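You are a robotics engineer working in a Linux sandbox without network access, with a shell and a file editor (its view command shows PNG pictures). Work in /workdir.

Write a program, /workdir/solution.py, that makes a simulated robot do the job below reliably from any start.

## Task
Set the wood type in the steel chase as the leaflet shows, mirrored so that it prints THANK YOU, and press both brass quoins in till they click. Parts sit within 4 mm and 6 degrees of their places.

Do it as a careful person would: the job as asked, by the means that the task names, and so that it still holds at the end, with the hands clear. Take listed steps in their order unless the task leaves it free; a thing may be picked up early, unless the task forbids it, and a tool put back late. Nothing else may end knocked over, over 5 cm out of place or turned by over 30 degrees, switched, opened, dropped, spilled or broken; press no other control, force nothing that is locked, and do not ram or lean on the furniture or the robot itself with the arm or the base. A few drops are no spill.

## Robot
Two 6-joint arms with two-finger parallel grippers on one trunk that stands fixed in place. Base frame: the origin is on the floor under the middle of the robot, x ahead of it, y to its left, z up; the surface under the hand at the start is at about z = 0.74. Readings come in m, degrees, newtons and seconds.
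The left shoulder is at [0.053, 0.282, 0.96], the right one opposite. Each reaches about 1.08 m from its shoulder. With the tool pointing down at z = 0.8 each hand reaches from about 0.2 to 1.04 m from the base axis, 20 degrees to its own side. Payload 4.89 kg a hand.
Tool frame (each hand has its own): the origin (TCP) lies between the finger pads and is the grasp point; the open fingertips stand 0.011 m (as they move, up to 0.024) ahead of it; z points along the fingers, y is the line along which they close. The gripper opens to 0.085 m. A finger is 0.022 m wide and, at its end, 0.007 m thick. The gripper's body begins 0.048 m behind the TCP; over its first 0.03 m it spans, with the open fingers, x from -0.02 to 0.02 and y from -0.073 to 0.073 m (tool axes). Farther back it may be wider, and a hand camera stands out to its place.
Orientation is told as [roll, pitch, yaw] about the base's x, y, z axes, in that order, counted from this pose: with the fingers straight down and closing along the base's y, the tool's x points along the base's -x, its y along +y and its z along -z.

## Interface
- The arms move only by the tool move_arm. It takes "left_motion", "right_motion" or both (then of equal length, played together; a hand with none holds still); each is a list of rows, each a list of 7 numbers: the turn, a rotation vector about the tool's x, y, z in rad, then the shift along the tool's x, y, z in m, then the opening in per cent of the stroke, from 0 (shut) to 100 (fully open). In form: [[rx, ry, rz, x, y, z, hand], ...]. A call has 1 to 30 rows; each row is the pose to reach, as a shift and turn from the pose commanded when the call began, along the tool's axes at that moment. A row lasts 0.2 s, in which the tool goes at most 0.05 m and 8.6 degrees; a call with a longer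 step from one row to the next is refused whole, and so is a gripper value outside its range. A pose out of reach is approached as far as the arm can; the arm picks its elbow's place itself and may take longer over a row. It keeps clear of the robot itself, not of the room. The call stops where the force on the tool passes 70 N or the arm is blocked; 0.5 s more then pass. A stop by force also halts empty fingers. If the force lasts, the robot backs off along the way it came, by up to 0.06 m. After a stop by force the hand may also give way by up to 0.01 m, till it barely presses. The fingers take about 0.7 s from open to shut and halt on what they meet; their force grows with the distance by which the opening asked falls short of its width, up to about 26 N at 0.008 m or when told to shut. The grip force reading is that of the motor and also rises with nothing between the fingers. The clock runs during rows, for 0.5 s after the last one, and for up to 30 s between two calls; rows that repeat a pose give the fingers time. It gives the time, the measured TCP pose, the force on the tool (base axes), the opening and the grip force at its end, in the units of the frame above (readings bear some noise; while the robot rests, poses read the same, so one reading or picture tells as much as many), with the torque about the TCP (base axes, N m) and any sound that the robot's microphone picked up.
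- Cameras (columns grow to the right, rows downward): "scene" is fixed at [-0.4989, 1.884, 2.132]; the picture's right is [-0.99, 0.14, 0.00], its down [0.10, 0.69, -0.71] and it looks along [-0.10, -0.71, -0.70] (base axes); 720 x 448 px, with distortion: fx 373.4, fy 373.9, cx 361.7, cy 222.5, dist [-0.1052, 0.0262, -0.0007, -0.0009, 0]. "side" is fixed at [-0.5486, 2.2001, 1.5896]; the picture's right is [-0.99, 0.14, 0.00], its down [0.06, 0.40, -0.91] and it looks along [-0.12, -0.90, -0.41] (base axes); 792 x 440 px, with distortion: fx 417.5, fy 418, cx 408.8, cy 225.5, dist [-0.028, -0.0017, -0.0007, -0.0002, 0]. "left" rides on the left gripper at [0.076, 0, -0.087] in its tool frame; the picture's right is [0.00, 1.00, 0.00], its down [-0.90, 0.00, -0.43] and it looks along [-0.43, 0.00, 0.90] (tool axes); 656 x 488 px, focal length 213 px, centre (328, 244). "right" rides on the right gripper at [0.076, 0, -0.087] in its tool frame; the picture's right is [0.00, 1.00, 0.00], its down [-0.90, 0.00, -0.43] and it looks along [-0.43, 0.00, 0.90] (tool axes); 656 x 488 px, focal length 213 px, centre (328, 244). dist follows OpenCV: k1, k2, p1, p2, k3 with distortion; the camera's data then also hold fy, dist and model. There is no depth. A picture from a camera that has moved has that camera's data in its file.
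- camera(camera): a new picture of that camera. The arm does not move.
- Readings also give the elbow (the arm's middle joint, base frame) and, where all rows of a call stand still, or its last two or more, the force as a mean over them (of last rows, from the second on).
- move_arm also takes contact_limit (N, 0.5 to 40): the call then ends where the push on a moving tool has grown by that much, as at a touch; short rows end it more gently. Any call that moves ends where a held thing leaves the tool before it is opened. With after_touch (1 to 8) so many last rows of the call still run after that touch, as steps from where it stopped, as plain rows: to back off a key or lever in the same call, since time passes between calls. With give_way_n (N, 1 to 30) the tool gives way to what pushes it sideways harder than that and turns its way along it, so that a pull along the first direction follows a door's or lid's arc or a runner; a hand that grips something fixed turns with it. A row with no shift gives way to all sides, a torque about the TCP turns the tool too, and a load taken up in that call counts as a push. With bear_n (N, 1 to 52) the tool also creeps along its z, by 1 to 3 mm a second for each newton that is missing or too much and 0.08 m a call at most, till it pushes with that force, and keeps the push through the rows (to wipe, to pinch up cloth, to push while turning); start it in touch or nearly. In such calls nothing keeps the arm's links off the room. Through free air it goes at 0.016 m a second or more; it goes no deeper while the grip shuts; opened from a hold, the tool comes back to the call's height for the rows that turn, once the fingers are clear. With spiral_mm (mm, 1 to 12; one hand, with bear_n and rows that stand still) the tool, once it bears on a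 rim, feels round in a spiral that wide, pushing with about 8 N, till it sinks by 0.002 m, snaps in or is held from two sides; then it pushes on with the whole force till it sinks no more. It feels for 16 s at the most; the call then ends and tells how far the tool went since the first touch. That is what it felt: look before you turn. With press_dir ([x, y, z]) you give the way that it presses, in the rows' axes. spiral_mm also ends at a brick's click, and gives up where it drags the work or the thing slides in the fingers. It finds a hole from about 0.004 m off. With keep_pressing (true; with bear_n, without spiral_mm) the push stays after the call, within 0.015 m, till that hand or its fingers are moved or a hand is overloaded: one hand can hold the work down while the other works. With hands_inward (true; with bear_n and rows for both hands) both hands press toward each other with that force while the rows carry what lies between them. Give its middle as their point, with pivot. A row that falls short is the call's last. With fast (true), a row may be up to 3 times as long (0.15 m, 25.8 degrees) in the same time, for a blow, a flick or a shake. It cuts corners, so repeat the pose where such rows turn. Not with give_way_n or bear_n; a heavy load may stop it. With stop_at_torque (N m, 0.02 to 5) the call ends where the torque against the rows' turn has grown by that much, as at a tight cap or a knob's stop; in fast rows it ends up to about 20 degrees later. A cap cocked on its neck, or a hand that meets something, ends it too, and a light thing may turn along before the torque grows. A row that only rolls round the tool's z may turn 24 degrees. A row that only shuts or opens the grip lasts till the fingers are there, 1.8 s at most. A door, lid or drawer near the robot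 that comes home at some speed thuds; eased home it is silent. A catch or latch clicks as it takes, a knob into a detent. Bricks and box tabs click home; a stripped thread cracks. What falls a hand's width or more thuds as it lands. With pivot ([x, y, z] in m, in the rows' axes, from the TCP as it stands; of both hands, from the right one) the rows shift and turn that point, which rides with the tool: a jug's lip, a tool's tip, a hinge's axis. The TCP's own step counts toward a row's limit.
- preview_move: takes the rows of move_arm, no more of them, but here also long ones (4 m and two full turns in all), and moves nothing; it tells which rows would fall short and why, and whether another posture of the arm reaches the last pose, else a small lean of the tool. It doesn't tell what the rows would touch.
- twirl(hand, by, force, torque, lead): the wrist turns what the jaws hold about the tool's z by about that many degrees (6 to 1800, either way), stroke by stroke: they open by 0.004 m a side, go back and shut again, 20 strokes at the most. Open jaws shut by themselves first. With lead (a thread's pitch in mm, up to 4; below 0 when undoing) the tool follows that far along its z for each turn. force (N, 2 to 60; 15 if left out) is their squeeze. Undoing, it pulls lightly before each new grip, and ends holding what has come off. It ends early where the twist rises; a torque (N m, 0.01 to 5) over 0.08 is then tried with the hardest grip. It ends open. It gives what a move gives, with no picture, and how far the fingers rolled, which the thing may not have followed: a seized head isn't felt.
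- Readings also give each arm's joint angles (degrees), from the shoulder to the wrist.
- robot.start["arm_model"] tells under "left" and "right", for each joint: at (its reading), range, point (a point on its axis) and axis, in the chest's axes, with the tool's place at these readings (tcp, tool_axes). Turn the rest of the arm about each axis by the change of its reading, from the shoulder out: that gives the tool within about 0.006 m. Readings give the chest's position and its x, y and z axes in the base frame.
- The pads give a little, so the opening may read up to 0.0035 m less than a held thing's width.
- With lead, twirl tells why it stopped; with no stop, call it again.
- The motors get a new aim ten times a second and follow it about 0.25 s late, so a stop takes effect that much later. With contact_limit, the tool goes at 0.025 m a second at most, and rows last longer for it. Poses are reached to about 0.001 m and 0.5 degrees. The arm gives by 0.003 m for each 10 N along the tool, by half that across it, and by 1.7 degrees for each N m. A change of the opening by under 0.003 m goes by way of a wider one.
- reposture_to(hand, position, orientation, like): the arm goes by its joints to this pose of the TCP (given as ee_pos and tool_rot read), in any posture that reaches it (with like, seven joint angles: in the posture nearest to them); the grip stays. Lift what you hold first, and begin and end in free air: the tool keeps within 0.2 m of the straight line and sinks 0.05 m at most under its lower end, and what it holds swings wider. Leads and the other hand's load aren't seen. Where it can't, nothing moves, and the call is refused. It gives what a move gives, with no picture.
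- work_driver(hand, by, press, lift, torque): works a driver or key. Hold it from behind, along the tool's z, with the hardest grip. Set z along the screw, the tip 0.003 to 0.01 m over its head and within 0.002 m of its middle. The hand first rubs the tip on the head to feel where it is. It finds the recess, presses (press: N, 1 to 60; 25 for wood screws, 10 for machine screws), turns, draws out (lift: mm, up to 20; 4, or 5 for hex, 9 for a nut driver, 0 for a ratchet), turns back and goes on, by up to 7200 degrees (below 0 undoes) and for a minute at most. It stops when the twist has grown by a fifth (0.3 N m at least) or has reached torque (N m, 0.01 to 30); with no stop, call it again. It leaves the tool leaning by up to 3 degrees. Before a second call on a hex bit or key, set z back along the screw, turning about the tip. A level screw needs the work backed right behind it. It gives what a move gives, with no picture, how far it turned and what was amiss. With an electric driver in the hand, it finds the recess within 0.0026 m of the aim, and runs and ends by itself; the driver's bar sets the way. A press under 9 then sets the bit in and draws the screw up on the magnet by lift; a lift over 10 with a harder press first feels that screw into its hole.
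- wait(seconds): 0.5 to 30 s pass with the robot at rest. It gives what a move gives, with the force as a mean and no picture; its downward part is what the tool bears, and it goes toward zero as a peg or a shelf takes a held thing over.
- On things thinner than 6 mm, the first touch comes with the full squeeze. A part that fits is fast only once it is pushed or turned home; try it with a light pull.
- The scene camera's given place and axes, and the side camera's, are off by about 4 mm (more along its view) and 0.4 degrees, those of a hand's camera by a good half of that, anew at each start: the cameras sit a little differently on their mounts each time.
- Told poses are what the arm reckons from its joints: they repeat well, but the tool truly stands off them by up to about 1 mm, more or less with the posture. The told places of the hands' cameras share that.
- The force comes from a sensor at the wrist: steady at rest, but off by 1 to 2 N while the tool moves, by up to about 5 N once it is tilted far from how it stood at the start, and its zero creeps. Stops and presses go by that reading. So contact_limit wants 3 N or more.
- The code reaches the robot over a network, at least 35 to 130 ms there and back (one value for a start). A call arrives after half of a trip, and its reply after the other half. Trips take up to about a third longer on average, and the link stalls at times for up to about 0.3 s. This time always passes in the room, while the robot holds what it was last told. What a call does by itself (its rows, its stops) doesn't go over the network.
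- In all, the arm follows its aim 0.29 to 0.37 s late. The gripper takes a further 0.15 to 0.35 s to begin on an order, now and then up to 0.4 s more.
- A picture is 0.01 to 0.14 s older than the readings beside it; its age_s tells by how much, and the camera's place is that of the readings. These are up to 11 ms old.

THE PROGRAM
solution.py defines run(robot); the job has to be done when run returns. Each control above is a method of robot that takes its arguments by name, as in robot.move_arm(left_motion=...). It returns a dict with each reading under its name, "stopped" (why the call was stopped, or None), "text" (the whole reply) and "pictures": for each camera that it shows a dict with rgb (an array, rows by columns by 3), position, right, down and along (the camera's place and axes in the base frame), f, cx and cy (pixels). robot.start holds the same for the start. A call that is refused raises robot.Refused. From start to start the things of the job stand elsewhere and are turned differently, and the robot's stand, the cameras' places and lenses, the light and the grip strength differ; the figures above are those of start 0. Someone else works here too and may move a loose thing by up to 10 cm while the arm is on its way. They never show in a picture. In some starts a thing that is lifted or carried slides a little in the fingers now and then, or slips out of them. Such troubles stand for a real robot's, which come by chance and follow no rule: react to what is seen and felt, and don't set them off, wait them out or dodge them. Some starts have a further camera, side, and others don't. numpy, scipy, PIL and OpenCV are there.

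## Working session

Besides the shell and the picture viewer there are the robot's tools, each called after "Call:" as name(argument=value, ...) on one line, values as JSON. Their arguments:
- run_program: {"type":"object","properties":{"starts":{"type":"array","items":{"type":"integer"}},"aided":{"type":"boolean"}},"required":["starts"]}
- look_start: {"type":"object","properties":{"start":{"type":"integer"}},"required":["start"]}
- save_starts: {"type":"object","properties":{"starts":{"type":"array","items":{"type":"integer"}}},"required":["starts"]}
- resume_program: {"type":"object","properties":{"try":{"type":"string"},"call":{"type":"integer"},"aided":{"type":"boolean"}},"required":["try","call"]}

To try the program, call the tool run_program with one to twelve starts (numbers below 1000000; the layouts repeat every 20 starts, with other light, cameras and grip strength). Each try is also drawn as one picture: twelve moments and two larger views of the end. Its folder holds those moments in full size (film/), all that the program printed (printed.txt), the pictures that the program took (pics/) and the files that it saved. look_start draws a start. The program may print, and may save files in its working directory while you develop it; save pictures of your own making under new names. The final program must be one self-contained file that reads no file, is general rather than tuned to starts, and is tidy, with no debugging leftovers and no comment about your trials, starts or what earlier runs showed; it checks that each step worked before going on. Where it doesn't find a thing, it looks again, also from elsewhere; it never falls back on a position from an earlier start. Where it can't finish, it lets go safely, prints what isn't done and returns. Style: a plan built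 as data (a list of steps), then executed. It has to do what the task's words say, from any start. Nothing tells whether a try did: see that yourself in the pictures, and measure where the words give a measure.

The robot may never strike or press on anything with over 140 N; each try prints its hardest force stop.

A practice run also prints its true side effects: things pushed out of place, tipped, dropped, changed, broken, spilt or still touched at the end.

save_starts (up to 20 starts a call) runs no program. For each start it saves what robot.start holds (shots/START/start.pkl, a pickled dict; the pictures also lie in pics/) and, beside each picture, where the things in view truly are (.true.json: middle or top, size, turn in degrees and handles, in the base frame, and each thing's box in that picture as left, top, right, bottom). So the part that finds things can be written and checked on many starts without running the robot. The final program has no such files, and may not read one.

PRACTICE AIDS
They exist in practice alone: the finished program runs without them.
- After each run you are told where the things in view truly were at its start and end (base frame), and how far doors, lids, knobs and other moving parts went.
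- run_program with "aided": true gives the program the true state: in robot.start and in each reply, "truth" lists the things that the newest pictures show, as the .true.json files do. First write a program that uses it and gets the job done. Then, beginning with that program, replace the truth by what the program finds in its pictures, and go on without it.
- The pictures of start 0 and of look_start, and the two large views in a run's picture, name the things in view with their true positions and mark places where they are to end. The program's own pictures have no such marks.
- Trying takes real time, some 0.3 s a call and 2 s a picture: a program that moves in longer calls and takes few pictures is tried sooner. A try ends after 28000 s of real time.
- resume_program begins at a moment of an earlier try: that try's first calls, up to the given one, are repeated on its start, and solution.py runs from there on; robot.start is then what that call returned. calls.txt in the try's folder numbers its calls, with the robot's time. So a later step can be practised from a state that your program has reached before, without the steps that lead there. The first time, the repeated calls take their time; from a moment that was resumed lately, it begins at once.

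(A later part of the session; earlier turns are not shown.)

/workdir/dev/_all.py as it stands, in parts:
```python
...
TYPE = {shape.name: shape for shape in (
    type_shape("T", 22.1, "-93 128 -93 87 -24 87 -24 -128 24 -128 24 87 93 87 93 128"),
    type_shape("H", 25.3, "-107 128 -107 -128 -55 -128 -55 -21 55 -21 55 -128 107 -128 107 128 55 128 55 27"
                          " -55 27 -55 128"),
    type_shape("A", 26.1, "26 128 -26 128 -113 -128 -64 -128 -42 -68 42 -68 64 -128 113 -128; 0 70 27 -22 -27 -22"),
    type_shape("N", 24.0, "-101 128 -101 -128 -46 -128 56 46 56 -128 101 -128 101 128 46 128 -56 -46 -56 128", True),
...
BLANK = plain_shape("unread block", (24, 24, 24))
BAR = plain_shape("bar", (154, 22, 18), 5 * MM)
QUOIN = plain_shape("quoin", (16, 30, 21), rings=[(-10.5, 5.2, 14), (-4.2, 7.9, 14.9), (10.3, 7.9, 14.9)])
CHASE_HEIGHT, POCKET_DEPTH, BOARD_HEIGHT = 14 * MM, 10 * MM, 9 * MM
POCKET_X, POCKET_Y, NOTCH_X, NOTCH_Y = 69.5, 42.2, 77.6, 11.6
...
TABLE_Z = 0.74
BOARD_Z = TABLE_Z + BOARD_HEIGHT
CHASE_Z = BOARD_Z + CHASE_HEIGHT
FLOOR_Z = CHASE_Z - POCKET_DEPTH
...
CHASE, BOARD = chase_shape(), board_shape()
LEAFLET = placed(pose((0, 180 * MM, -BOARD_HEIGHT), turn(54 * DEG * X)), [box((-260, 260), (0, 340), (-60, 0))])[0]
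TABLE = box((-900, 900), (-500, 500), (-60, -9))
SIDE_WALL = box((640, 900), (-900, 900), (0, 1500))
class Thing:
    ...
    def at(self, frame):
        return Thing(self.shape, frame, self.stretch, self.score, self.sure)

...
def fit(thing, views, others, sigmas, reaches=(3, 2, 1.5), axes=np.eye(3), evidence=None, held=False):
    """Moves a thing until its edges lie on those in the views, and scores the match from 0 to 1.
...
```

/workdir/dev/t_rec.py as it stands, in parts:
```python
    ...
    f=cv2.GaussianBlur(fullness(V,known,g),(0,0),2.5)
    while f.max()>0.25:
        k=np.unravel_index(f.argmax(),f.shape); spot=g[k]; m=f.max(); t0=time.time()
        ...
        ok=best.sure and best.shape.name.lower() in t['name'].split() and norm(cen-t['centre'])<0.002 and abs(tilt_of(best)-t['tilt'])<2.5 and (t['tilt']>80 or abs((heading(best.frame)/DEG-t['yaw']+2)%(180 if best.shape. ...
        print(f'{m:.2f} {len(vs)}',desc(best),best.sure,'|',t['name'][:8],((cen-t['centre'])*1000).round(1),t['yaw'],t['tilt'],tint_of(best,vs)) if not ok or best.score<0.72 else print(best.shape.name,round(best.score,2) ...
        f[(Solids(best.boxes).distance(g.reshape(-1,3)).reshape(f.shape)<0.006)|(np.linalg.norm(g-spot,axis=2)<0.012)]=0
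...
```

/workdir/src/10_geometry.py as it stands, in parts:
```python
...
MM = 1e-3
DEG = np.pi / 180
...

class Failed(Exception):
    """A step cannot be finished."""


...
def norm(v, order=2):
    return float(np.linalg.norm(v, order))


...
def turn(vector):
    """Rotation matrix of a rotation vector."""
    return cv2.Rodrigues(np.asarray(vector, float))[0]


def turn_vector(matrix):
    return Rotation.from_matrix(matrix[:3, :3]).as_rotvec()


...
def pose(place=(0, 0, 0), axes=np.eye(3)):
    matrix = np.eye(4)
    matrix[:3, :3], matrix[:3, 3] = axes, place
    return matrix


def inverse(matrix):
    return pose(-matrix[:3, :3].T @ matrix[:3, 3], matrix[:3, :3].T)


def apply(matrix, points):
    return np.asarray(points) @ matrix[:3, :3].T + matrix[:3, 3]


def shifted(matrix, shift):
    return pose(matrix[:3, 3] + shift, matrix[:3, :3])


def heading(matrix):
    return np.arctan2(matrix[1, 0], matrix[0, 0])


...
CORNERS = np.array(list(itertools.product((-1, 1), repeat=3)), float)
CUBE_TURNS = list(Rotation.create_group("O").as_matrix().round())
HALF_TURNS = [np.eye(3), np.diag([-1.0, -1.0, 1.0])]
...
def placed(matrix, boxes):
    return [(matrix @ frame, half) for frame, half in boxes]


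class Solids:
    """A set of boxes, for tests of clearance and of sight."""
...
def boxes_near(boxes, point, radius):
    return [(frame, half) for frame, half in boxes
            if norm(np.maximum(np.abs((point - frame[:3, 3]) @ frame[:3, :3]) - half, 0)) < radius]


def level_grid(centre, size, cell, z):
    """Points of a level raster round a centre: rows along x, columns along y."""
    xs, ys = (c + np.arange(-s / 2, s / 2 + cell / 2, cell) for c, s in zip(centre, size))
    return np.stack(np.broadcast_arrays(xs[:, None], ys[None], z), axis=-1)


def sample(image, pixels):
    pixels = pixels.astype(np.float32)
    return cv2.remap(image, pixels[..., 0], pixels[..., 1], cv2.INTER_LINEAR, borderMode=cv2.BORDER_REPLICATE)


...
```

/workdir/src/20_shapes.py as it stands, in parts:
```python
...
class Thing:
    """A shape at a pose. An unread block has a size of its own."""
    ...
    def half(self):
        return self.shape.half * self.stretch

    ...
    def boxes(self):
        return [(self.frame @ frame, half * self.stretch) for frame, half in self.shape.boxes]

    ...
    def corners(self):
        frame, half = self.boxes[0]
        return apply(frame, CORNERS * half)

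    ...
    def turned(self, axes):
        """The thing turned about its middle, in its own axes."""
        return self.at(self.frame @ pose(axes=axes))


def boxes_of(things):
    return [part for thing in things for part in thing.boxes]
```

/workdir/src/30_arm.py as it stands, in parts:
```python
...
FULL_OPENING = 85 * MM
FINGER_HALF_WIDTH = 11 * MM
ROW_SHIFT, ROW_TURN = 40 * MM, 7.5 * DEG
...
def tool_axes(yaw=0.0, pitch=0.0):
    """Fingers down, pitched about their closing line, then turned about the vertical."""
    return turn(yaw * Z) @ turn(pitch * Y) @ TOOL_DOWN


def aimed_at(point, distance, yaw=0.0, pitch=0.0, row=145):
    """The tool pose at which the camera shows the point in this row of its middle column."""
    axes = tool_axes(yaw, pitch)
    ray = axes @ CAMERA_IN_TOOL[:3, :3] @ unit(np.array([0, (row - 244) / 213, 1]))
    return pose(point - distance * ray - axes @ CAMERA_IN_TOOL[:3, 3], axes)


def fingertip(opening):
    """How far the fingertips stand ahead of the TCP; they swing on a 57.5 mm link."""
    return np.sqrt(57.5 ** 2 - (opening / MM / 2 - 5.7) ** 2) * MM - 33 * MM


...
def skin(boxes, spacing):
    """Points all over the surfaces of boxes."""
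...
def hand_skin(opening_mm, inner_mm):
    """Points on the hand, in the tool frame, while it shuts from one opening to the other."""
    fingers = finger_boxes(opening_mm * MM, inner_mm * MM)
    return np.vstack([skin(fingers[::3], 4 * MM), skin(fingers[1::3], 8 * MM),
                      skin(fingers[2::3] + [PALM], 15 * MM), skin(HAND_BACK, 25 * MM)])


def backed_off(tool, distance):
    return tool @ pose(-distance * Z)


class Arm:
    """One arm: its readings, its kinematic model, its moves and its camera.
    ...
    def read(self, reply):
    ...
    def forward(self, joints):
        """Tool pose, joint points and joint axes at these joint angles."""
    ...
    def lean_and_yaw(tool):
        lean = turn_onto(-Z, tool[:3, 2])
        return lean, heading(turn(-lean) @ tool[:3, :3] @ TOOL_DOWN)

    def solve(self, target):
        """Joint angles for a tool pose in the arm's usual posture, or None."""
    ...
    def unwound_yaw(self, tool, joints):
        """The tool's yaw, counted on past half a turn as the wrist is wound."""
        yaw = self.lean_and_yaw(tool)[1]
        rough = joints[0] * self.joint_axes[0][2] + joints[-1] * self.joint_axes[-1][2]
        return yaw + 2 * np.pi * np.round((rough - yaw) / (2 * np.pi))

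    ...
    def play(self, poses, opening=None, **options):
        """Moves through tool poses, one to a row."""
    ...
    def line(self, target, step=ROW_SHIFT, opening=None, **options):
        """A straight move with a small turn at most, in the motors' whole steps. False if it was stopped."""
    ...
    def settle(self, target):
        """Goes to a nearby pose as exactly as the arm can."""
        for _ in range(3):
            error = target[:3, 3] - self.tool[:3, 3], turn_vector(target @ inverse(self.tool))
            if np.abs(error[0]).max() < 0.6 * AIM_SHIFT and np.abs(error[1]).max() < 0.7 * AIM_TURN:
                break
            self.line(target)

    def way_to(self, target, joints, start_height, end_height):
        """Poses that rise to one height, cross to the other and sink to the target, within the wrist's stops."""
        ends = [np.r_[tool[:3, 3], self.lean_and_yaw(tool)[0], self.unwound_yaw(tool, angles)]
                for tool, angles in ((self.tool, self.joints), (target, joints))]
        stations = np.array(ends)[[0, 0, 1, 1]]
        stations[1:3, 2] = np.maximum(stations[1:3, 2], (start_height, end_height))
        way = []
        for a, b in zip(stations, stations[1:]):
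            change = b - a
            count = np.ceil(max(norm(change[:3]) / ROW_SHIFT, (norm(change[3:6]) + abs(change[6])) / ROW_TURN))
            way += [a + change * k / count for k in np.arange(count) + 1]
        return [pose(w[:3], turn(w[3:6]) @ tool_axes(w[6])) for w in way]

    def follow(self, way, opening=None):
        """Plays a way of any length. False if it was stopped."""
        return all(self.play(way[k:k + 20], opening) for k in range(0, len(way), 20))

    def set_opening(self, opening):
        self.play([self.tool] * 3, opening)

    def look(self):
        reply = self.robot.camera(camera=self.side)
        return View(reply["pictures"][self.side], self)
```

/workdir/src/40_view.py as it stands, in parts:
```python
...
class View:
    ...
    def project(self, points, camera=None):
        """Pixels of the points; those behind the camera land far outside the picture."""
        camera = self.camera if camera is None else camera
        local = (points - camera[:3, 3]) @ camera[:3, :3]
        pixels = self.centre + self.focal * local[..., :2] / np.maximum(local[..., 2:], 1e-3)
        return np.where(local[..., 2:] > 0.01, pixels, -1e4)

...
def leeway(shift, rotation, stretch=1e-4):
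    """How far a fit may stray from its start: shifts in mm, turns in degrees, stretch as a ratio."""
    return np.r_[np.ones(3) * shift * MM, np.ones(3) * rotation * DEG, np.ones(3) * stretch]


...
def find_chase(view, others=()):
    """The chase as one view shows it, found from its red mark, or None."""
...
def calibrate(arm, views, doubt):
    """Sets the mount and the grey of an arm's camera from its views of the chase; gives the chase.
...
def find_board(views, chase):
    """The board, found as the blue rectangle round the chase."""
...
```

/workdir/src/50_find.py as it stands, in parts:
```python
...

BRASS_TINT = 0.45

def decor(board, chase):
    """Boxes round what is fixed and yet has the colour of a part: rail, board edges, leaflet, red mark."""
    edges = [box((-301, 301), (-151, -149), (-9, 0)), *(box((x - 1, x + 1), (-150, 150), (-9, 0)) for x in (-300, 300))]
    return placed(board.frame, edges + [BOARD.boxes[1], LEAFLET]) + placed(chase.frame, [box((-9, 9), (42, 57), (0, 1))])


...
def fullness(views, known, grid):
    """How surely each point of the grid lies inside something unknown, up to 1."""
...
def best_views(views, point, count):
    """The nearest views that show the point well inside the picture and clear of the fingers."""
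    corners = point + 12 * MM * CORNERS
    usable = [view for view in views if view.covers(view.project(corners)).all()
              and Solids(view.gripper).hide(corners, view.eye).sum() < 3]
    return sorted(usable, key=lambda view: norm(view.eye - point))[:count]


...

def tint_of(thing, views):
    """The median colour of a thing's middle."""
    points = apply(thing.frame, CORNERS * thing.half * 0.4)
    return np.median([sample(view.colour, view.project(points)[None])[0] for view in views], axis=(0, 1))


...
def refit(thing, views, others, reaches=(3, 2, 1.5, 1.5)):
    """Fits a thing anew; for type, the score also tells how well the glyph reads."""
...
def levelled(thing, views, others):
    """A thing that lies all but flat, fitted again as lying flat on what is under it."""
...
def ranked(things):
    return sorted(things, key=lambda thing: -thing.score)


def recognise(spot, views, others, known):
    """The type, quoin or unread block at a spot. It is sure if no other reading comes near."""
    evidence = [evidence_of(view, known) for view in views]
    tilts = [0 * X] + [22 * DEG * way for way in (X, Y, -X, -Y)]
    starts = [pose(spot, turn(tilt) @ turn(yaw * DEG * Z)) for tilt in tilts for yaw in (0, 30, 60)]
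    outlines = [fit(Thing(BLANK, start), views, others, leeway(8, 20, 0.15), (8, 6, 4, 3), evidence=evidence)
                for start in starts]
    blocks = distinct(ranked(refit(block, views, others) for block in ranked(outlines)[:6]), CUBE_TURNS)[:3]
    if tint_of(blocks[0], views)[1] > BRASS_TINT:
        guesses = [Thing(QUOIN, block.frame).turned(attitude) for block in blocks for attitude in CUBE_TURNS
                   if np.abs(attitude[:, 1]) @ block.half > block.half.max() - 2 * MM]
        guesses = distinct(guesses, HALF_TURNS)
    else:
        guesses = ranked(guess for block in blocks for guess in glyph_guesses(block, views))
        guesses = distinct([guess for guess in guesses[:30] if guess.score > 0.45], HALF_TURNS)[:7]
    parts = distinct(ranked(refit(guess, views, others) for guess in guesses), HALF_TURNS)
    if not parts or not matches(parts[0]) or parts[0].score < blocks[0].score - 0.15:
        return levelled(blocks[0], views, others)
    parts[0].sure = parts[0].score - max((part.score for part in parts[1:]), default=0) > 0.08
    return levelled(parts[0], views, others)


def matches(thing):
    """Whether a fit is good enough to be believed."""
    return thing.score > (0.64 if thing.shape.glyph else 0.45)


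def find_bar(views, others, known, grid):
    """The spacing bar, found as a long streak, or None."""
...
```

```bash
cd /workdir; python3 - <<'E'
p='src/50_find.py'; s=open(p).read()
s=s.replace("BRASS_TINT = 0.45","BRASS_TINT = 0.53")
s=s.replace('''def tint_of(thing, views):
    """The median colour of a thing's middle."""
    points = apply(thing.frame, CORNERS * thing.half * 0.4)
    return np.median([sample(view.colour, view.project(points)[None])[0] for view in views], axis=(0, 1))
''','''def yellowness(thing, views):
    """The green to blue tint of a thing where glare washes it out least."""
    points = apply(thing.frame, CORNERS * thing.half * 0.5)
    return np.percentile([sample(view.colour, view.project(points)[None])[..., 1] for view in views], 70)
''')
s=s.replace("tint_of(blocks[0], views)[1] > BRASS_TINT","yellowness(blocks[0], views) > BRASS_TINT")
open(p,'w').write(s)
p='src/30_arm.py'; s=open(p).read()
a=s.index('    def way_to'); b=s.index('    def follow')
s=s[:a]+'''    def way_to(self, target, joints, height):
        """The poses of three legs: up to a height, across within the wrist's stops, and down to the target."""
        ends = [np.r_[tool[:3, 3], self.lean_and_yaw(tool)[0], self.unwound_yaw(tool, angles)]
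                for tool, angles in ((self.tool, self.joints), (target, joints))]
        stations = np.array(ends)[[0, 0, 1, 1]]
        stations[1:3, 2] = np.maximum(stations[1:3, 2], height)
        legs = []
        for start, end in zip(stations, stations[1:]):
            change = end - start
            count = np.ceil(max(norm(change[:3]) / ROW_SHIFT, (norm(change[3:6]) + abs(change[6])) / ROW_TURN))
            steps = [start + change * k / count for k in np.arange(count) + 1]
            legs.append([pose(step[:3], turn(step[3:6]) @ tool_axes(step[6])) for step in steps])
        return legs

'''+s[b:]
open(p,'w').write(s)
p='src/10_geometry.py'; s=open(p).read()
s=s.replace('''class Failed(Exception):
    """A step cannot be finished."""
''','''class Setback(Exception):
    """Something did not go as planned; the step is worth another try."""
''')
open(p,'w').write(s)
E
cat > src/60_grips.py <<'E'


# ---------------------------------------------------------------- grips and slots

Grip = namedtuple("Grip", "thing tool width opening")
Slot = namedtuple("Slot", "shape row x")

SETTING_DEPTH = 6.5 * MM
FINGER_GAPS = (6 * MM, 3 * MM)
ROW_Y, TYPE_GAP = 26.6 * MM, 0.25 * MM
FAR, NEAR = 1, -1


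def grip_on(thing, closing, approach, tips, gap):
    """A grip, given in the thing's axes: the closing line, the way of the fingers and the place of their tips."""
    width = 2 * np.abs(closing) @ thing.half
    tool = pose(tips - fingertip(width) * approach, np.column_stack([np.cross(closing, approach), closing, approach]))
    return Grip(thing, tool, width, width + 2 * gap)


def lean_of(tool):
    return np.arccos(np.clip(-tool[2, 2], -1, 1))


def setting_grips(thing):
    """Grips with which a part can go straight into the chase.

    Type is held near its top, since the fingers must stop above the bar, and a little toward
    the open end of its row, so that they miss its neighbour.
    """
    if thing.shape is BAR:
        twins = [thing, thing.turned(turn(np.pi * X))]
        tips = [(x * MM, 0, z * MM) for x in (0, 20, -20, 40, -40) for z in (-4, 1)]
    else:
        twins = [thing.turned(axes) for axes in HALF_TURNS[:2 if thing.shape.either_way else 1]]
        tips = [(min(0, thing.half[0] - FINGER_HALF_WIDTH - 2.5 * MM), 0, thing.half[2] - SETTING_DEPTH)]
    grips = [grip_on(twin, closing, -Z, np.array(tip), gap)
             for tip in tips for gap in FINGER_GAPS for closing in (Y, -Y) for twin in twins]
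    return [grip for grip in grips if lean_of(grip.thing.frame @ grip.tool) < 42 * DEG]


def moving_grips(thing):
    """Grips for moving a part or tipping it over, the surest first."""
    grips = []
    for aside, reach, gap, slant in itertools.product((0, 7, -7), (3, -3), FINGER_GAPS, (0, 35, -35)):
        for axes in CUBE_TURNS:
            across, closing, approach = (axes @ turn(slant * DEG * Y)).T
            grip = grip_on(thing, closing, approach, (aside * across + reach * approach) * MM, gap)
            if grip.width < 40 * MM and lean_of(thing.frame @ grip.tool) < 62 * DEG:
                grips.append(grip)
    return grips


def row_of_slots(row, names):
    """Slots from the right-hand wall on, as the robot sees it, which mirrors the line for printing."""
    slots, edge = [], POCKET_X * MM
    for shape in (TYPE[name] for name in names):
        slots.append(Slot(shape, row, edge - TYPE_GAP - shape.half[0]))
        edge -= TYPE_GAP + 2 * shape.half[0]
    return slots


def quoin_slot(row):
    return Slot(QUOIN, row, -POCKET_X * MM + QUOIN.half[0] + 0.7 * MM)


def seat_of(slot):
    """Where a slot's part ends, in the chase's frame."""
    return pose((slot.x, slot.row * ROW_Y, slot.shape.half[2] - POCKET_DEPTH))


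def is_seated(part, slot):
    """Whether a part, given in the chase's frame, stands in its slot. A quoin may stand proud till it is pressed."""
    offset = np.abs(part.place - seat_of(slot)[:3, 3])
    limits = np.array([5 if slot.shape.glyph else 3, 2, 6 if slot.shape is QUOIN else 1.8]) * MM
    return (offset < limits).all() and norm(turn_vector(part.frame)) < (9 if slot.shape is QUOIN else 5) * DEG
E
cat > src/70_bench.py <<'E'


# ---------------------------------------------------------------- the bench: what is known, looking and moving

HEADROOM = CHASE_Z + 21 * MM
HOVER = 45 * MM


class Bench:
    """What the robot knows of the bench, and how it looks round and moves there."""

    def __init__(self, robot):
        self.arms = [Arm(robot, "left"), Arm(robot, "right")]
        self.chase = self.board = None
        self.loose = []
        self.form = {}
        self.out = set(self.arms)
        self.surveys = 0

    # -- the room

    @property
    def middle(self):
        return np.array([0.55, 0, CHASE_Z]) if self.chase is None else self.chase.place

    def parts(self, without=None):
        """The boxes of all loose and set parts."""
        set_parts = [part.at(self.chase.frame @ part.frame) for part in self.form.values() if part is not without]
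        return boxes_of([thing for thing in self.loose if thing is not without] + set_parts)

    def screens(self, without=None):
        """The boxes that may hide a part."""
        return self.parts(without) + self.chase.boxes + self.board.boxes

    def known(self, without=None):
        """The boxes that account for wood and brass in a picture."""
        return self.parts(without) + decor(self.board, self.chase)

    def obstacles(self, without=None):
        if self.board is None:
            return []
        return self.screens(without) + placed(self.board.frame, [TABLE, LEAFLET, SIDE_WALL])

    def arms_for(self, place):
        """The arms that may work at a place, the nearer one first."""
        side = place[1] - self.middle[1]
        return sorted((arm for arm in self.arms if arm.sign * side > -0.12), key=lambda arm: -arm.sign * side)

    def fits(self, arm, tool, points, obstacles, margin):
        """Whether the arm reaches a pose with the hand's points and its own joints clear of the obstacles."""
        near = Solids(boxes_near(obstacles, tool[:3, 3], 0.22))
        if near.distance(apply(tool, points)).min() < margin:
            return False
        joints = arm.solve(tool)
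        return joints is not None and Solids(obstacles).distance(arm.forward(joints)[1][2:]).min() > 80 * MM

    # -- moving

    def travel(self, arm, target, opening=None, held=None):
        """Takes a hand to a pose by the lowest clear way, with the other arm parked."""
        for other in self.out - {arm}:
            self.park(other)
        self.out.add(arm)
        self.cross(arm, target, opening, held)

    def park(self, arm):
        self.cross(arm, pose((0.45, self.middle[1] + 0.38 * arm.sign, 1.05), tool_axes()), FULL_OPENING)
        self.out.discard(arm)

    def cross(self, arm, target, opening=None, held=None):
        joints = arm.solve(target)
        if joints is None:
            raise Setback(f"the {arm.side} hand cannot reach {target[:3, 3].round(3)}")
        widths = sorted((round(arm.opening / MM), round((opening or arm.opening) / MM)))
        points = np.vstack([hand_skin(*widths[::-1])] + ([skin(held.boxes, 10 * MM)] if held else []))
        solids = Solids([part for part in self.obstacles() if apply(part[0], CORNERS * part[1])[:, 2].max() > CHASE_Z + 14 * MM])
        for height in (0, 0.825, 0.85, 0.88, 0.92, 0.98):
            up, across, down = arm.way_to(target, joints, height)
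            clouds = (apply(tool, points) for tool in ([arm.tool] + up)[-1:] + across)
            if all(cloud[:, 2].min() > HEADROOM - MM and solids.distance(cloud).min() > 6 * MM for cloud in clouds):
                break
        if not arm.follow(up + across + down, opening):
            raise Setback(f"the {arm.side} hand was stopped on its way: {arm.stopped}")

    # -- looking

    def view(self, arm, point, distance, yaw=0.0, pitch=0.0, row=145):
        """A picture of a point, from farther off if need be; None if the hand cannot get there."""
        for extra in (0, 0.03, 0.06):
            tool = aimed_at(point, distance + extra, yaw, pitch, row)
            if self.fits(arm, tool, hand_skin(85, 85), self.obstacles(), 12 * MM):
                self.travel(arm, tool, FULL_OPENING)
                return arm.look()
        return None

    def views(self, arm, aims):
        return [view for view in (self.view(arm, *aim) for aim in aims) if view]

    def close_ups(self, place, yaw=0.0):
        """Pictures of a place from above and aslant from four sides."""
        yaws = sorted((yaw + k * np.pi / 2 + np.pi) % (2 * np.pi) - np.pi for k in range(4))
        aims = [(place, 0.16, np.clip(yaw, -150 * DEG, 150 * DEG), -20 * DEG, 235) for yaw in yaws]
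        aims.insert(2, (place, 0.15, yaws[1]))
        return self.views(self.arms_for(place)[0], aims)

    def get_bearings(self):
        """Finds the chase, calibrates both hands on it and finds the board."""
        self.chase = self.board = None
        views = []
        for arm in self.arms:
            self.find_the_chase(arm)
            side = -arm.sign * DEG
            aims = [(self.middle + arm.sign * y * Y + x * X, distance, yaw * side, pitch * DEG)
                    for x, y, distance, yaw, pitch in CALIBRATION_AIMS]
            own = self.views(arm, aims)
            self.chase = calibrate(arm, own, 20 * MM)
            if self.chase is not None:
                self.feel_the_floor(arm)
                self.chase = calibrate(arm, own, 0.3 * MM)
            if self.chase is None:
                raise Setback("the pictures of the chase do not agree")
            views += own
        self.board = find_board(views, self.chase)
        if self.board is None:
            raise Setback("the work board is not to be seen")

    def find_the_chase(self, arm):
        middle = self.middle
        for x, y, yaw in ((0, 0, 0), (0, 0, 40), (0, 0.15, 0), (-0.12, -0.1, -40), (0.1, -0.1, 0), (0, 0.3, 0)):
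            view = self.view(arm, middle + (x, y * arm.sign, 0), 0.28, yaw * DEG)
            chase = view and find_chase(view, self.parts())
            if chase:
                self.chase = chase.at(pose((*chase.place[:2], CHASE_Z), turn(heading(chase.frame) * Z)))
                return
        raise Setback("the chase is not to be seen")

    def feel_the_floor(self, arm):
        """Touches the empty chase's floor with shut fingers, which tells the arm's true height."""
        over = pose((*self.middle[:2], FLOOR_Z + fingertip(0)), tool_axes())
        self.travel(arm, backed_off(over, HOVER), 0.0)
        arm.line(backed_off(over, 8 * MM), contact_limit=6)
        arm.play([arm.tool] * 12, bear_n=4)
        error = over[2, 3] - arm.tool[2, 3]
        print('DBG floor', arm.side, error, arm.text)
        if abs(error) < 4 * MM:
            arm.lift += error
            arm.tool = shifted(arm.tool, error * Z)
        arm.line(backed_off(over, HOVER))

    def survey(self):
        """Looks over the whole bench, each time from other places, and lists the loose parts anew."""
        turn_of, self.surveys = self.surveys % 3, self.surveys + 1
        xs, ys = SURVEY_AIMS[turn_of]
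        views = []
        for arm in sorted(self.arms, key=lambda arm: arm not in self.out):
            aims = [(self.middle + (x, arm.sign * y, 0), 0.22, -arm.sign * 25 * DEG * turn_of)
                    for k, y in enumerate(ys) for x in xs[::1 if k % 2 else -1]]
            views += self.views(arm, aims)
        self.loose = []
        self.scan(views, self.middle - 0.05 * X, (0.54, 1.04))

    def scan(self, views, centre, size):
        """Forgets the loose things that the views show to be gone and lists those they show anew."""
        self.loose = [thing for thing in self.loose if not is_gone(thing, views, self.known(thing))]
        grid = level_grid(centre[:2], size, 2 * MM, FLOOR_Z + 2 * MM)
        in_front = apply(inverse(self.board.frame), grid)[..., 1] < 140 * MM
        if BAR not in [thing.shape for thing in self.loose + list(self.form.values())]:
            self.loose += filter(None, [find_bar(views, self.screens(), self.known(), grid)])
        full = cv2.GaussianBlur(fullness(views, self.known(), grid) * in_front, (0, 0), 2.5)
        explained, added = self.parts(), []
        while len(added) < 25:
            near = Solids(boxes_near(explained, centre, norm(size))).distance(grid[full > 0]) < 7 * MM
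            full[full > 0] *= ~near
            if full.max() < 0.5:
                break
            spot = grid.reshape(-1, 3)[full.argmax()]
            seen = best_views(views, spot, 6)
            thing = recognise(spot, seen, self.screens(), self.known()) if len(seen) > 1 else Thing(BLANK, pose(spot))
            thing.sure &= len(seen) > 2 and thing.shape is not QUOIN
            self.loose.append(thing)
            added.append(thing)
            explained = thing.boxes + [(pose(spot), np.full(3, 5 * MM))]
            print('DBG found', describe(thing))
        return added

    def examine(self, thing):
        """Looks closely at a doubtful thing from all sides, and lists it anew."""
        level = np.abs(thing.frame[2, :3]).argmin()
        views = self.close_ups(thing.place, np.arctan2(thing.frame[1, level], thing.frame[0, level]))
        self.loose.remove(thing)
        for found in self.scan(views, thing.place, (0.2, 0.2)):
            if norm(found.place - thing.place) < 25 * MM:
                found.sure = True

    def see_chase(self, views, held=()):
        """Fits the chase anew, since it lies loose on the board."""
        chase = fit(self.chase, views, self.parts() + list(held), leeway((3, 3, 0.2), (0.01, 0.01, 2)), (4, 3, 2, 1.5))
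        print('DBG chase', describe(chase))
        if chase.score < 0.4:
            raise Setback("the chase is not where it was")
        self.chase = chase

    def check_form(self, views):
        """Fits the set parts anew; those that are not in their slots count as loose again."""
        self.see_chase(views)
        for slot, part in list(self.form.items()):
            seen = best_views(views, apply(self.chase.frame, part.place), 4)
            if not seen:
                continue
            found = refit(part.at(self.chase.frame @ part.frame), seen, self.screens(part), (4, 3, 2, 1.5))
            part.frame, part.score = inverse(self.chase.frame) @ found.frame, found.score
            print('DBG form', describe(part), ((part.place - seat_of(slot)[:3, 3]) / MM).round(1))
            if not (matches(part) and is_seated(part, slot)):
                del self.form[slot]


CALIBRATION_AIMS = [(0.13, 0.1, 0.22, 0, 0), (0, 0.15, 0.22, 0, 0), (-0.15, 0.1, 0.22, 0, 0), (0, 0, 0.2, 0, -20),
                    (0, 0, 0.14, 0, 0), (0, 0, 0.2, 0, 25), (0, -0.1, 0.2, 0, 0), (0, 0, 0.2, 80, 20),
                    (0, 0, 0.2, -80, 20)]
SURVEY_AIMS = [((-0.15, -0.01, 0.13), (0.1, 0.3)), ((-0.23, -0.08, 0.08), (0.03, 0.2, 0.38)),
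               ((-0.18, 0, 0.16), (0.05, 0.22, 0.4))]
E
cat >> src/50_find.py <<'E'


def is_gone(thing, views, known):
    """Whether the views show bare ground where a thing was."""
    views = best_views(views, thing.place, 3)
    core = apply(thing.frame, CORNERS * thing.half * 0.5)[None]
    return bool(views) and fullness(views, known, core).mean() < -0.1
E
cat > src/80_job.py <<'E'


# ---------------------------------------------------------------- the work

BAR_TOP = 2 * BAR.half[2] - POCKET_DEPTH
PRESS_FORCES = (20, 35, 50)


class Compositor(Bench):
    """Fetches the parts and sets them."""

    def __init__(self, robot):
        super().__init__(robot)
        self.carried = None
        self.clicked = set()

    # -- fetching

    def locate(self, shape):
        """A loose part of this shape; failing that, an unread block that has to be turned over."""
        surveyed = False
        for _ in range(25):
            wanted = [thing for thing in self.loose if thing.shape is shape]
            doubtful = [thing for thing in self.loose if not thing.sure]
            unread = [thing for thing in self.loose if thing.shape is BLANK and matches(thing)]
            if wanted and wanted[-1].sure:
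                return wanted[-1]
            if wanted or doubtful:
                self.examine((wanted or [thing for thing in doubtful if thing.shape is BLANK] or doubtful)[-1])
            elif not surveyed:
                self.survey()
                surveyed = True
            elif unread and shape.glyph:
                return ranked(unread)[0]
            else:
                break
        raise Setback(f"no loose {shape.name} is to be seen")

    def grip_fits(self, arm, grip, frame, obstacles, margin=1.5 * MM):
        tool = frame @ grip.tool
        points = hand_skin(round(grip.opening / MM), round(grip.width / MM))
        return self.fits(arm, tool, points, obstacles, margin) and arm.solve(backed_off(tool, HOVER)) is not None

    def free_places(self, arm, thing):
        """Level places on the arm's side with room all round, the nearest first."""
        grid = level_grid(self.middle[:2] + (-0.04, arm.sign * 0.15), (0.32, 0.44), 10 * MM, CHASE_Z - 2 * MM).reshape(-1, 3)
        radius = norm(thing.half[:2])
        room = Solids([part for part in self.screens(thing) if part[1][:2].min() < 0.1]).distance(grid) - radius
        past_edge = (np.abs(apply(inverse(self.board.frame), grid))[:, :2] - BOARD.boxes[0][1][:2]).max(1)
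        grid[:, 2] = np.where(past_edge < 0, BOARD_Z, TABLE_Z)
        cost = np.linalg.norm(grid - thing.place, axis=1) + 20 * np.maximum(45 * MM - room, 0)
        cost[(np.abs(past_edge) < radius + 8 * MM) | (room < 15 * MM)] = np.inf
        places = []
        while len(places) < 4 and np.isfinite(cost.min()):
            places.append(grid[cost.argmin()])
            cost[np.linalg.norm(grid - places[-1], axis=1) < 70 * MM] = np.inf
        return places

    def find_rest(self, arm, thing, grips):
        """A grip and a free place at which it sets the thing down as nearly upright as can be, or None."""
        def merit(attitude):
            if thing.shape is BLANK:
                return -abs(attitude[2] @ thing.frame[2, :3])
            return abs(attitude[2, 2]) if thing.shape is BAR else attitude[2, 2] - 0.1 * abs(attitude[2, 1])

        obstacles, places = self.obstacles(thing), self.free_places(arm, thing)
        attitudes = [turn(yaw * Z) @ axes for axes in CUBE_TURNS for yaw in (0, np.pi / 4)]
        attitudes.sort(key=lambda axes: -np.trace(axes.T @ thing.frame[:3, :3]))
        for _, equals in itertools.groupby(sorted(attitudes, key=lambda a: -round(merit(a), 1)), lambda a: round(merit(a), 1)):
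            equals = list(equals)
            for grip in grips:
                upright = [axes for axes in equals if lean_of(axes @ grip.tool[:3, :3]) < 58 * DEG]
                for place, axes in itertools.product(places, upright):
                    rest = pose(place, axes)
                    rest[2, 3] += place[2] - grip.thing.at(rest).corners[:, 2].min()
                    if self.grip_fits(arm, grip, rest, obstacles, MM):
                        return grip, rest
                    if not self.grip_fits(arm, grip, rest, obstacles[-3:-2] + self.board.boxes[:1], MM) and arm.solve(rest @ grip.tool) is not None:
                        break
        return None

    def plan_pick(self, thing):
        """Arm, grip and resting pose; the last is None where the part can go straight to the chase."""
        obstacles, arms = self.obstacles(thing), self.arms_for(thing.place)
        for margin, arm in itertools.product((3 * MM, 1.5 * MM), arms if thing.shape is not BLANK else []):
            for grip in setting_grips(thing):
                if self.grip_fits(arm, grip, grip.thing.frame, obstacles, margin):
                    return arm, grip, None
        for margin, arm in itertools.product((1.5 * MM, 0), arms):
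            grips = [grip for grip in moving_grips(thing) if self.grip_fits(arm, grip, thing.frame, obstacles, margin)]
            found = self.find_rest(arm, thing, grips)
            if found:
                return (arm, *found)
        raise Setback(f"the fingers find no room at the {thing.shape.name}")

    def pick(self, arm, thing, grip):
        """Looks once more, grips the thing and lifts it."""
        tool = grip.thing.frame @ grip.tool
        views = self.views(arm, [(thing.place, 0.19 if thing.shape is BAR else 0.15, arm.lean_and_yaw(tool)[1])])
        self.travel(arm, backed_off(tool, HOVER), grip.opening)
        views.append(arm.look())
        others = self.screens(thing)
        found = levelled(refit(grip.thing, views, others), views, others)
        print('DBG pick', describe(found), ((found.place - thing.place) / MM).round(1))
        if not matches(found) or norm(found.place - thing.place) > 4 * MM:
            thing.sure = False
            raise Setback(f"the {thing.shape.name} is not where it was")
        thing.frame = found.frame
        self.scan(views, thing.place, (0.12, 0.12))
        if not self.grip_fits(arm, grip, found.frame, self.obstacles(thing), -0.5 * MM):
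            raise Setback(f"something is in the way at the {thing.shape.name}")
        tool = found.frame @ grip.tool
        arm.settle(backed_off(tool, 22 * MM + grip.tool[:3, 2] @ grip.tool[:3, 3] + fingertip(grip.width)))
        thing.sure = False
        if not arm.line(tool, contact_limit=5):
            raise Setback(f"the fingers met something at the {thing.shape.name}")
        arm.set_opening(0.0)
        print('DBG closed', arm.opening, grip.width, ((arm.tool - tool)[:3, 3] / MM).round(1), arm.force)
        if not -5 * MM < arm.opening - grip.width < 2 * MM:
            arm.set_opening(grip.opening)
            raise Setback(f"the fingers did not close on the {thing.shape.name} as they should")
        held = found.at(shifted(inverse(grip.tool), (inverse(arm.tool) @ tool)[:3, 3] * (1, 0, 1)))
        self.loose = [other for other in self.loose if other is not thing]
        self.carried = arm, held
        return held

    def put_down(self, arm, held, rest):
        """Lowers what the hand holds till it touches, and lets go."""
        tool = rest @ inverse(held.frame)
        self.travel(arm, shifted(tool, 12 * MM * Z), held=held)
        arm.line(shifted(tool, -3 * MM * Z), step=3 * MM, contact_limit=4)
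        self.let_go(arm)
        self.loose.append(Thing(held.shape, rest, held.stretch))

    def let_go(self, arm):
        arm.set_opening(arm.opening + 10 * MM)
        self.carried = None
        arm.line(backed_off(arm.tool, HOVER), step=15 * MM)

    def fetch(self, shape):
        """Takes a part up in its setting grip, after standing it upright in the open if need be."""
        for _ in range(5):
            thing = self.locate(shape)
            arm, grip, rest = self.plan_pick(thing)
            print('DBG plan', describe(thing), arm.side, grip.tool.round(3).tolist(), grip.opening, None if rest is None else rest.round(3).tolist())
            held = self.pick(arm, thing, grip)
            if rest is None:
                return arm, held
            self.put_down(arm, held, rest)
        raise Setback(f"the {shape.name} will not stand upright")

    # -- setting

    def see_held(self, arm, held):
        """Fits the held part and the chase to one picture, so that the camera's errors cancel."""
        view = arm.look()
        found = fit(held.at(arm.tool @ held.frame), [view], [], leeway((3, 1, 1.5), (0.3, 5, 0.3)), (5, 3, 2, 1.5, 1.5),
                    arm.tool[:3, :3], held=True)
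        print('DBG held', arm.opening, round(found.score, 2), (((inverse(arm.tool) @ found.frame) - held.frame)[:3, 3] / MM).round(2),
              (turn_vector(inverse(arm.tool) @ found.frame @ inverse(held.frame)) / DEG).round(2))
        if arm.opening < 2 * held.half[1] - 6 * MM or found.score < 0.35:
            raise Setback(f"the {held.shape.name} is not in the fingers as it was")
        self.see_chase([view], found.boxes)
        return found.at(inverse(arm.tool) @ found.frame)

    def tool_for(self, held, x, y, foot):
        """The tool pose that holds a part upright with its foot at this place of the chase."""
        return self.chase.frame @ pose((x, y, foot + held.half[2])) @ inverse(held.frame)

    def lower_bar(self, arm, held, slot):
        self.travel(arm, self.tool_for(held, 0, 0, 22 * MM), held=held)
        arm.line(self.tool_for(held, 0, 0, 4 * MM), contact_limit=5)
        held = self.see_held(arm, held)
        arm.settle(self.tool_for(held, 0, 0, 3 * MM))
        print('DBG bar at', (inverse(self.chase.frame) @ arm.tool @ held.frame).round(4).tolist())
        arm.line(self.tool_for(held, 0, 0, -12 * MM), step=2 * MM, contact_limit=5)
        foot = (inverse(self.chase.frame) @ arm.tool @ held.frame)[2, 3] - held.half[2]
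        print('DBG bar foot', foot, arm.text)
        if foot > -6 * MM:
            arm.play([arm.tool] * 3, bear_n=10, spiral_mm=3)
            print('DBG spiral', arm.text)

    def lower_type(self, arm, held, slot):
        """Lowers type or a quoin beside its place, brings it to the bar, down and along the row."""
        row = [part.place[0] - part.half[0] for other, part in self.form.items() if other.row == slot.row]
        beside = min(slot.x, min(row, default=1) - held.half[0]) - 3 * MM
        outer, inner = slot.row * (ROW_Y + 1.5 * MM), slot.row * (ROW_Y - 0.6 * MM)
        self.travel(arm, self.tool_for(held, beside, outer, 23 * MM), held=held)
        held = self.see_held(arm, held)
        arm.settle(self.tool_for(held, beside, outer, 17 * MM))
        if not arm.line(self.tool_for(held, beside, outer, 3 * MM), contact_limit=5):
            raise Setback(f"the {held.shape.name} met something over its slot")
        entry = slot.x if slot.shape is QUOIN else beside + MM
        tips = apply(inverse(held.frame), fingertip(2 * held.half[1]) * Z)[2] + held.half[2]
        deepest = BAR_TOP + MM - tips
        for more in (0, 1, 2):
            y = inner - slot.row * more * 0.7 * MM
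            arm.settle(self.tool_for(held, entry, y, 3 * MM))
            arm.line(self.tool_for(held, entry, y, deepest), step=2 * MM, contact_limit=5)
            now = inverse(self.chase.frame) @ arm.tool @ held.frame
            foot = now[2, 3] - held.half[2]
            print('DBG lowered', (now[:3, 3] / MM).round(1), round(foot / MM, 1), round(deepest / MM, 1), arm.stopped, arm.force)
            if foot < -1.5 * MM:
                arm.settle(self.tool_for(held, slot.x, y, max(deepest, foot + MM * bool(arm.stopped))))
                print('DBG slid', ((inverse(self.chase.frame) @ arm.tool @ held.frame)[:3, 3] / MM).round(1), slot.x, arm.force)
                return
        raise Setback(f"the {held.shape.name} does not go into its slot")

    def set_part(self, slot):
        if slot in self.form:
            return
        arm, held = self.fetch(slot.shape)
        (self.lower_bar if slot.shape is BAR else self.lower_type)(arm, held, slot)
        self.let_go(arm)
        self.form[slot] = held.at(seat_of(slot))
        views = [arm.look()]
        views += self.views(arm, [(apply(self.chase.frame, seat_of(slot)[:3, 3] * 0.6), 0.17, arm.lean_and_yaw(arm.tool)[1])])
        self.check_form(views)
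        if slot not in self.form:
            self.scan(views, self.middle, (0.2, 0.26))
            raise Setback(f"the {slot.shape.name} does not stand in its slot")

    def press_quoin(self, slot):
        quoin = self.form[slot]
        top = apply(self.chase.frame, quoin.place + quoin.half[2] * Z - 2 * MM * X)
        arm = self.arms_for(top)[0]
        tool = pose(top + fingertip(0) * Z, tool_axes(heading(self.chase.frame) + np.pi / 2))
        self.travel(arm, backed_off(tool, 20 * MM), 0.0)
        arm.settle(backed_off(tool, 8 * MM))
        arm.line(backed_off(tool, -8 * MM), step=2 * MM, contact_limit=5)
        print('DBG touch', arm.tool[2, 3] - fingertip(0), arm.text)
        for force in PRESS_FORCES:
            arm.play([arm.tool] * 8, bear_n=force)
            print('DBG press', force, arm.tool[2, 3] - fingertip(0), arm.text)
            if "click" in arm.text:
                self.clicked.add(slot)
                break
        arm.line(backed_off(tool, HOVER))
        if slot not in self.clicked:
            raise Setback("the quoin did not click")

    def proofread(self):
        arm = self.arms_for(self.middle)[0]
        self.check_form(self.views(arm, [(self.middle, 0.17, yaw * DEG, -10 * DEG) for yaw in (-90, 0, 90)]))

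    def withdraw(self):
        for arm in list(self.out):
            self.park(arm)
E
cat > src/90_plan.py <<'E'


# ---------------------------------------------------------------- the plan

def describe(t):
    return (f'{t.shape.name:6.6s} {(t.place * 1000).round(1)} yaw {heading(t.frame) / DEG:6.1f} '
            f'tilt {np.degrees(np.arccos(np.clip(t.frame[2, 2], -1, 1))):5.1f} s {t.score:.2f} {t.sure}')


Step = namedtuple("Step", "what action arguments")
BAR_SLOT = Slot(BAR, 0, 0.0)
TYPE_SLOTS = row_of_slots(FAR, "THANK") + row_of_slots(NEAR, ["flower", "Y", "O", "U", "flower"])
PLAN = [
    Step("find the chase", Compositor.get_bearings, ()),
    Step("find the parts", Compositor.survey, ()),
    Step("lay the spacing bar", Compositor.set_part, (BAR_SLOT,)),
    *(Step(f"set the {slot.shape.name}", Compositor.set_part, (slot,)) for slot in TYPE_SLOTS),
    Step("proofread", Compositor.proofread, ()),
    *(Step(f"{verb} the {name} quoin", action, (quoin_slot(row),)) for name, row in (("far", FAR), ("near", NEAR))
      for verb, action in (("insert", Compositor.set_part), ("press", Compositor.press_quoin))),
    Step("proofread", Compositor.proofread, ()),
    Step("take the hands away", Compositor.withdraw, ()),
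]


def run(robot):
    compositor = Compositor(robot)
    for step in PLAN:
        print('DBG STEP', step.what)
        for attempt in range(2):
            try:
                step.action(compositor, *step.arguments)
                break
            except Setback as setback:
                print(f"{step.what}: {setback}")
                if compositor.carried:
                    return
        else:
            return
E
cat src/[0-9]*.py > solution.py; python3 -c "import solution"; cd dev; sed -i 's/,tint_of(best,vs))/,round(yellowness(best,vs),2))/; s/print(best.shape.name,round(best.score,2),end/print(best.shape.name,round(yellowness(best,vs),2),end/; s/f.max()>0.25/f.max()>0.5/' t_rec.py; (python3 t_rec.py 1 17 6 2 > o1.txt &  python3 t_rec.py 9 13 18 4 > o2.txt; wait); cat o1.txt o2.txt | grep -o 'quoin [0-9.]*;\|quoin  .*\|[A-Zr] 0\.[3-9][0-9]*;' | tr '\n' ' ' | sed 's/\[[^]]*\]//g'
```

```text
A 0.3; r 0.32; E 0.3; T 0.35; L 0.32; Y 0.31; quoin   yaw  114.5 tilt  90.0 s 0.68 True | brass qu  66.0 90 0.81 quoin   yaw -113.9 tilt   0.0 s 0.64 True | brass qu  -113.0 0 0.79 T 0.34; L 0.31; quoin 0.78; r 0.34; A 0.3; Y 0.33; quoin   yaw -162.1 tilt   0.0 s 0.71 True | brass qu  -162.0 0 0.62 r 0.3; L 0.3; Y 0.32; K 0.3; quoin   yaw  179.9 tilt   0.0 s 0.69 True | brass qu  -179.0 0 0.73 T 0.33; quoin 0.71; Y 0.3; A 0.34; T 0.33; K 0.3; O 0.31; L 0.31; U 0.34; r 0.33; quoin   yaw -165.8 tilt   8.7 s 0.75 False | brass qu  13.0 0 0.81 quoin   yaw  146.7 tilt   0.0 s 0.67 True | brass qu  146.0 0 0.7 L 0.31; U 0.36; r 0.32; Y 0.35; quoin 0.8; r 0.31; quoin   yaw  161.4 tilt   0.0 s 0.64 True | brass qu  -18.0 0 0.75 A 0.31; T 0.33; K 0.32; Y 0.32; r 0.33; L 0.32; r 0.32; quoin 0.79; quoin   yaw   90.3 tilt   0.0 s 0.72 True | brass qu  90.0 0 0.77 A 0.34; T 0.35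; E 0.3; L 0.3; r 0.3; U 0.33; Y 0.32; quoin   yaw -113.5 tilt   0.0 s 0.68 True | brass qu  66.0 0 0.72 quoin   yaw -159.7 tilt   0.0 s 0.69 True | brass qu  20.0 0 0.75 Y 0.31; L 0.31; K 0.31; quoin   yaw   99.6 tilt   0.0 s 0.67 True | brass qu  -81.0 0 0.77 quoin   yaw  123.0 tilt   0.0 s 0.69 True | brass qu  -57.0 0 0.67 
```

```bash
cd /workdir; sed -i 's/BRASS_TINT = 0.53/BRASS_TINT = 0.5/' src/50_find.py; cat > build.sh <<'E'
cd /workdir; cat src/[0-9]*.py > solution.py; python3 -c "import solution" && python3 -m pyflakes solution.py 2>/dev/null; true
E
sh build.sh
```

```text
(no output)
```

Call:
run_program(starts=[7])

```text
start 7: the program ran to its end; ended at 187 s after 117 calls; force stops 0; side effects: none; picture: runs/008_start7/film.png
truly, at the start (base frame, m): spacing bar middle [0.697, -0.045, 0.758], turned -87.0 degrees; letter t block middle [0.626, -0.167, 0.761], turned -24.0 degrees; letter h block middle [0.651, -0.225, 0.761], turned 84.0 degrees; letter a block middle [0.632, 0.209, 0.761], turned -177.0 degrees; letter n block middle [0.624, 0.158, 0.761], turned -19.0 degrees; letter k block middle [0.368, 0.0, 0.752], turned -94.0 degrees; flower type block middle [0.352, -0.264, 0.752], turned -126.0 degrees; letter y block middle [0.716, 0.06, 0.761], turned 93.0 degrees; letter o block middle [0.382, -0.068, 0.752], turned 153.0 degrees; letter u block middle [0.414, -0.167, 0.752], turned 99.0 degrees; flower type block middle [0.454, -0.251, 0.761], turned -89.0 degrees; brass quoin middle [0.478, 0.059, 0.759], turned -83.0 degrees; brass quoin middle [0.719, 0.145, 0.759], turned 31.0 degrees; letter l block middle [0.579, 0.175, 0.761], turned -85.0 degrees; letter e block middle [0.659, -0.275,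 0.761], turned 86.0 degrees; steel chase middle [0.539, -0.05, 0.756], turned -90.0 degrees
truly, at the end (base frame, m): spacing bar middle [0.539, -0.05, 0.763], turned -90.0 degrees; letter t block middle [0.626, -0.167, 0.761], turned -24.0 degrees; letter h block middle [0.651, -0.225, 0.761], turned 84.0 degrees; letter a block middle [0.632, 0.209, 0.761], turned -177.0 degrees; letter n block middle [0.624, 0.158, 0.761], turned -19.0 degrees; letter k block middle [0.368, 0.0, 0.752], turned -94.0 degrees; flower type block middle [0.352, -0.264, 0.752], turned -126.0 degrees; letter y block middle [0.716, 0.06, 0.761], turned 93.0 degrees; letter o block middle [0.382, -0.068, 0.752], turned 153.0 degrees; letter u block middle [0.414, -0.167, 0.752], turned 99.0 degrees; flower type block middle [0.454, -0.251, 0.761], turned -89.0 degrees; brass quoin middle [0.478, 0.059, 0.759], turned -83.0 degrees; brass quoin middle [0.719, 0.145, 0.759], turned 31.0 degrees; steel chase middle [0.539, -0.05, 0.756], turned -90.0 degrees; greeting work board middle [0.599, -0.05, 0.755], turned -90.0 degrees; letter e block middle [0.659, -0.275, 0.761], turned 86.0 degrees
, 0.0]
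right_gripper_width: 0.0847
right_grasp_force: 0.0
right_joint angles: [-21.8, -16.3, 0.0, 117.5, 101.3, 89.9, -21.8]
right_elbow: [-0.0479, -0.3691, 1.3681]
left joints allow a turn about the tool's z of: [110.0, -230.0]
chest position: [-0.0, -0.0001, 0.96]
chest axes: [[1.0, 0.0, 0.0], [0.0, 1.0, 0.0], [0.0, 0.0, 1.0]]
stopped in row 8 (left hand): the force on the tool changed by as much as was asked; the commanded pose now lies on the row's line, as far along as the tool got
DBG chase chase  [539.2 -50.6 762.4] yaw  -89.8 tilt   0.0 s 0.80 False
DBG form bar    [-0.1  0.1  1. ] yaw    0.0 tilt   0.4 s 0.86 True [-0.1  0.1  2. ]
lay the spacing bar: the bar does not stand in its slot
DBG plan bar    [540.  -50.4 763.8] yaw   90.2 tilt   5.0 s 0.88 True left [[-1.0, 0.0, -0.0, 0.0], [0.0, 1.0, -0.0, 0.0], [0.0, 0.0, -1.0, 0.02], [0.0, 0.0, 0.0, 1.0]] 0.03400002323457926 None
DBG pick bar    [539.4 -50.2 762. ] yaw   90.2 tilt   0.0 s 0.93 True [-0.5  0.2 -1.7]
DBG closed 0.022 0.022000023234579266 [-0.3  0.6  0.5] [-0.1  0.3  0.3]
DBG held 0.022 0.85 [-1.41 -0.68 -0.72] [-0.01  0.42  0.11]
DBG chase chase  [538.7 -50.5 762.6] yaw  -90.0 tilt   0.0 s 0.86 False
DBG bar at [[1.0, -0.003, 0.0004, -0.0001], [0.003, 1.0, -0.0001, -0.0002], [-0.0004, 0.0001, 1.0, 0.0116], [0.0, 0.0, 0.0, 1.0]]
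DBG bar foot -0.008728674919426698 t: 181.7
left_ee_pos: [0.5393, -0.0495, 0.7836]
left_tool_rot: [0.1, -0.1, -89.8]
left_contact_force: [-0.2, -0.2, 0.7]
left_ft_torque: [0.03, -0.05, 0.01]
left_gripper_width: 0.022
left_grasp_force: 41.1
left_joint angles: [32.8, 39.0, 0.0, 93.4, 132.6, 89.9, -56.9]
left_elbow: [0.2809, 0.269, 1.29]
right_ee_pos: [0.4496, -0.4312, 1.0502]
right_tool_rot: [0.1, -0.2, 0.0]
right_contact_force: [0.5, 0.1, -0.5]
right_ft_torque: [-0.03, 0.07, 0.0]
right_gripper_width: 0.0847
right_grasp_force: 0.1
right_joint angles: [-21.8, -16.3, 0.0, 117.5, 101.3, 89.9, -21.8]
right_elbow: [-0.0479, -0.3691, 1.3681]
left joints allow a turn about the tool's z of: [110.0, -230.0]
chest position: [-0.0, -0.0001, 0.96]
chest axes: [[1.0, 0.0, 0.0], [0.0, 1.0, 0.0], [0.0, 0.0, 1.0]]
stopped in row 8 (left hand): the force on the tool changed by as much as was asked; the commanded pose now lies on the row's line, as far along as the tool got
DBG chase chase  [539.2 -50.6 762.4] yaw  -89.9 tilt   0.0 s 0.81 False
DBG form bar    [-0.2 -0.1  1.5] yaw    0.1 tilt   1.4 s 0.94 True [-0.2 -0.1  2.5]
lay the spacing bar: the bar does not stand in its slot
```

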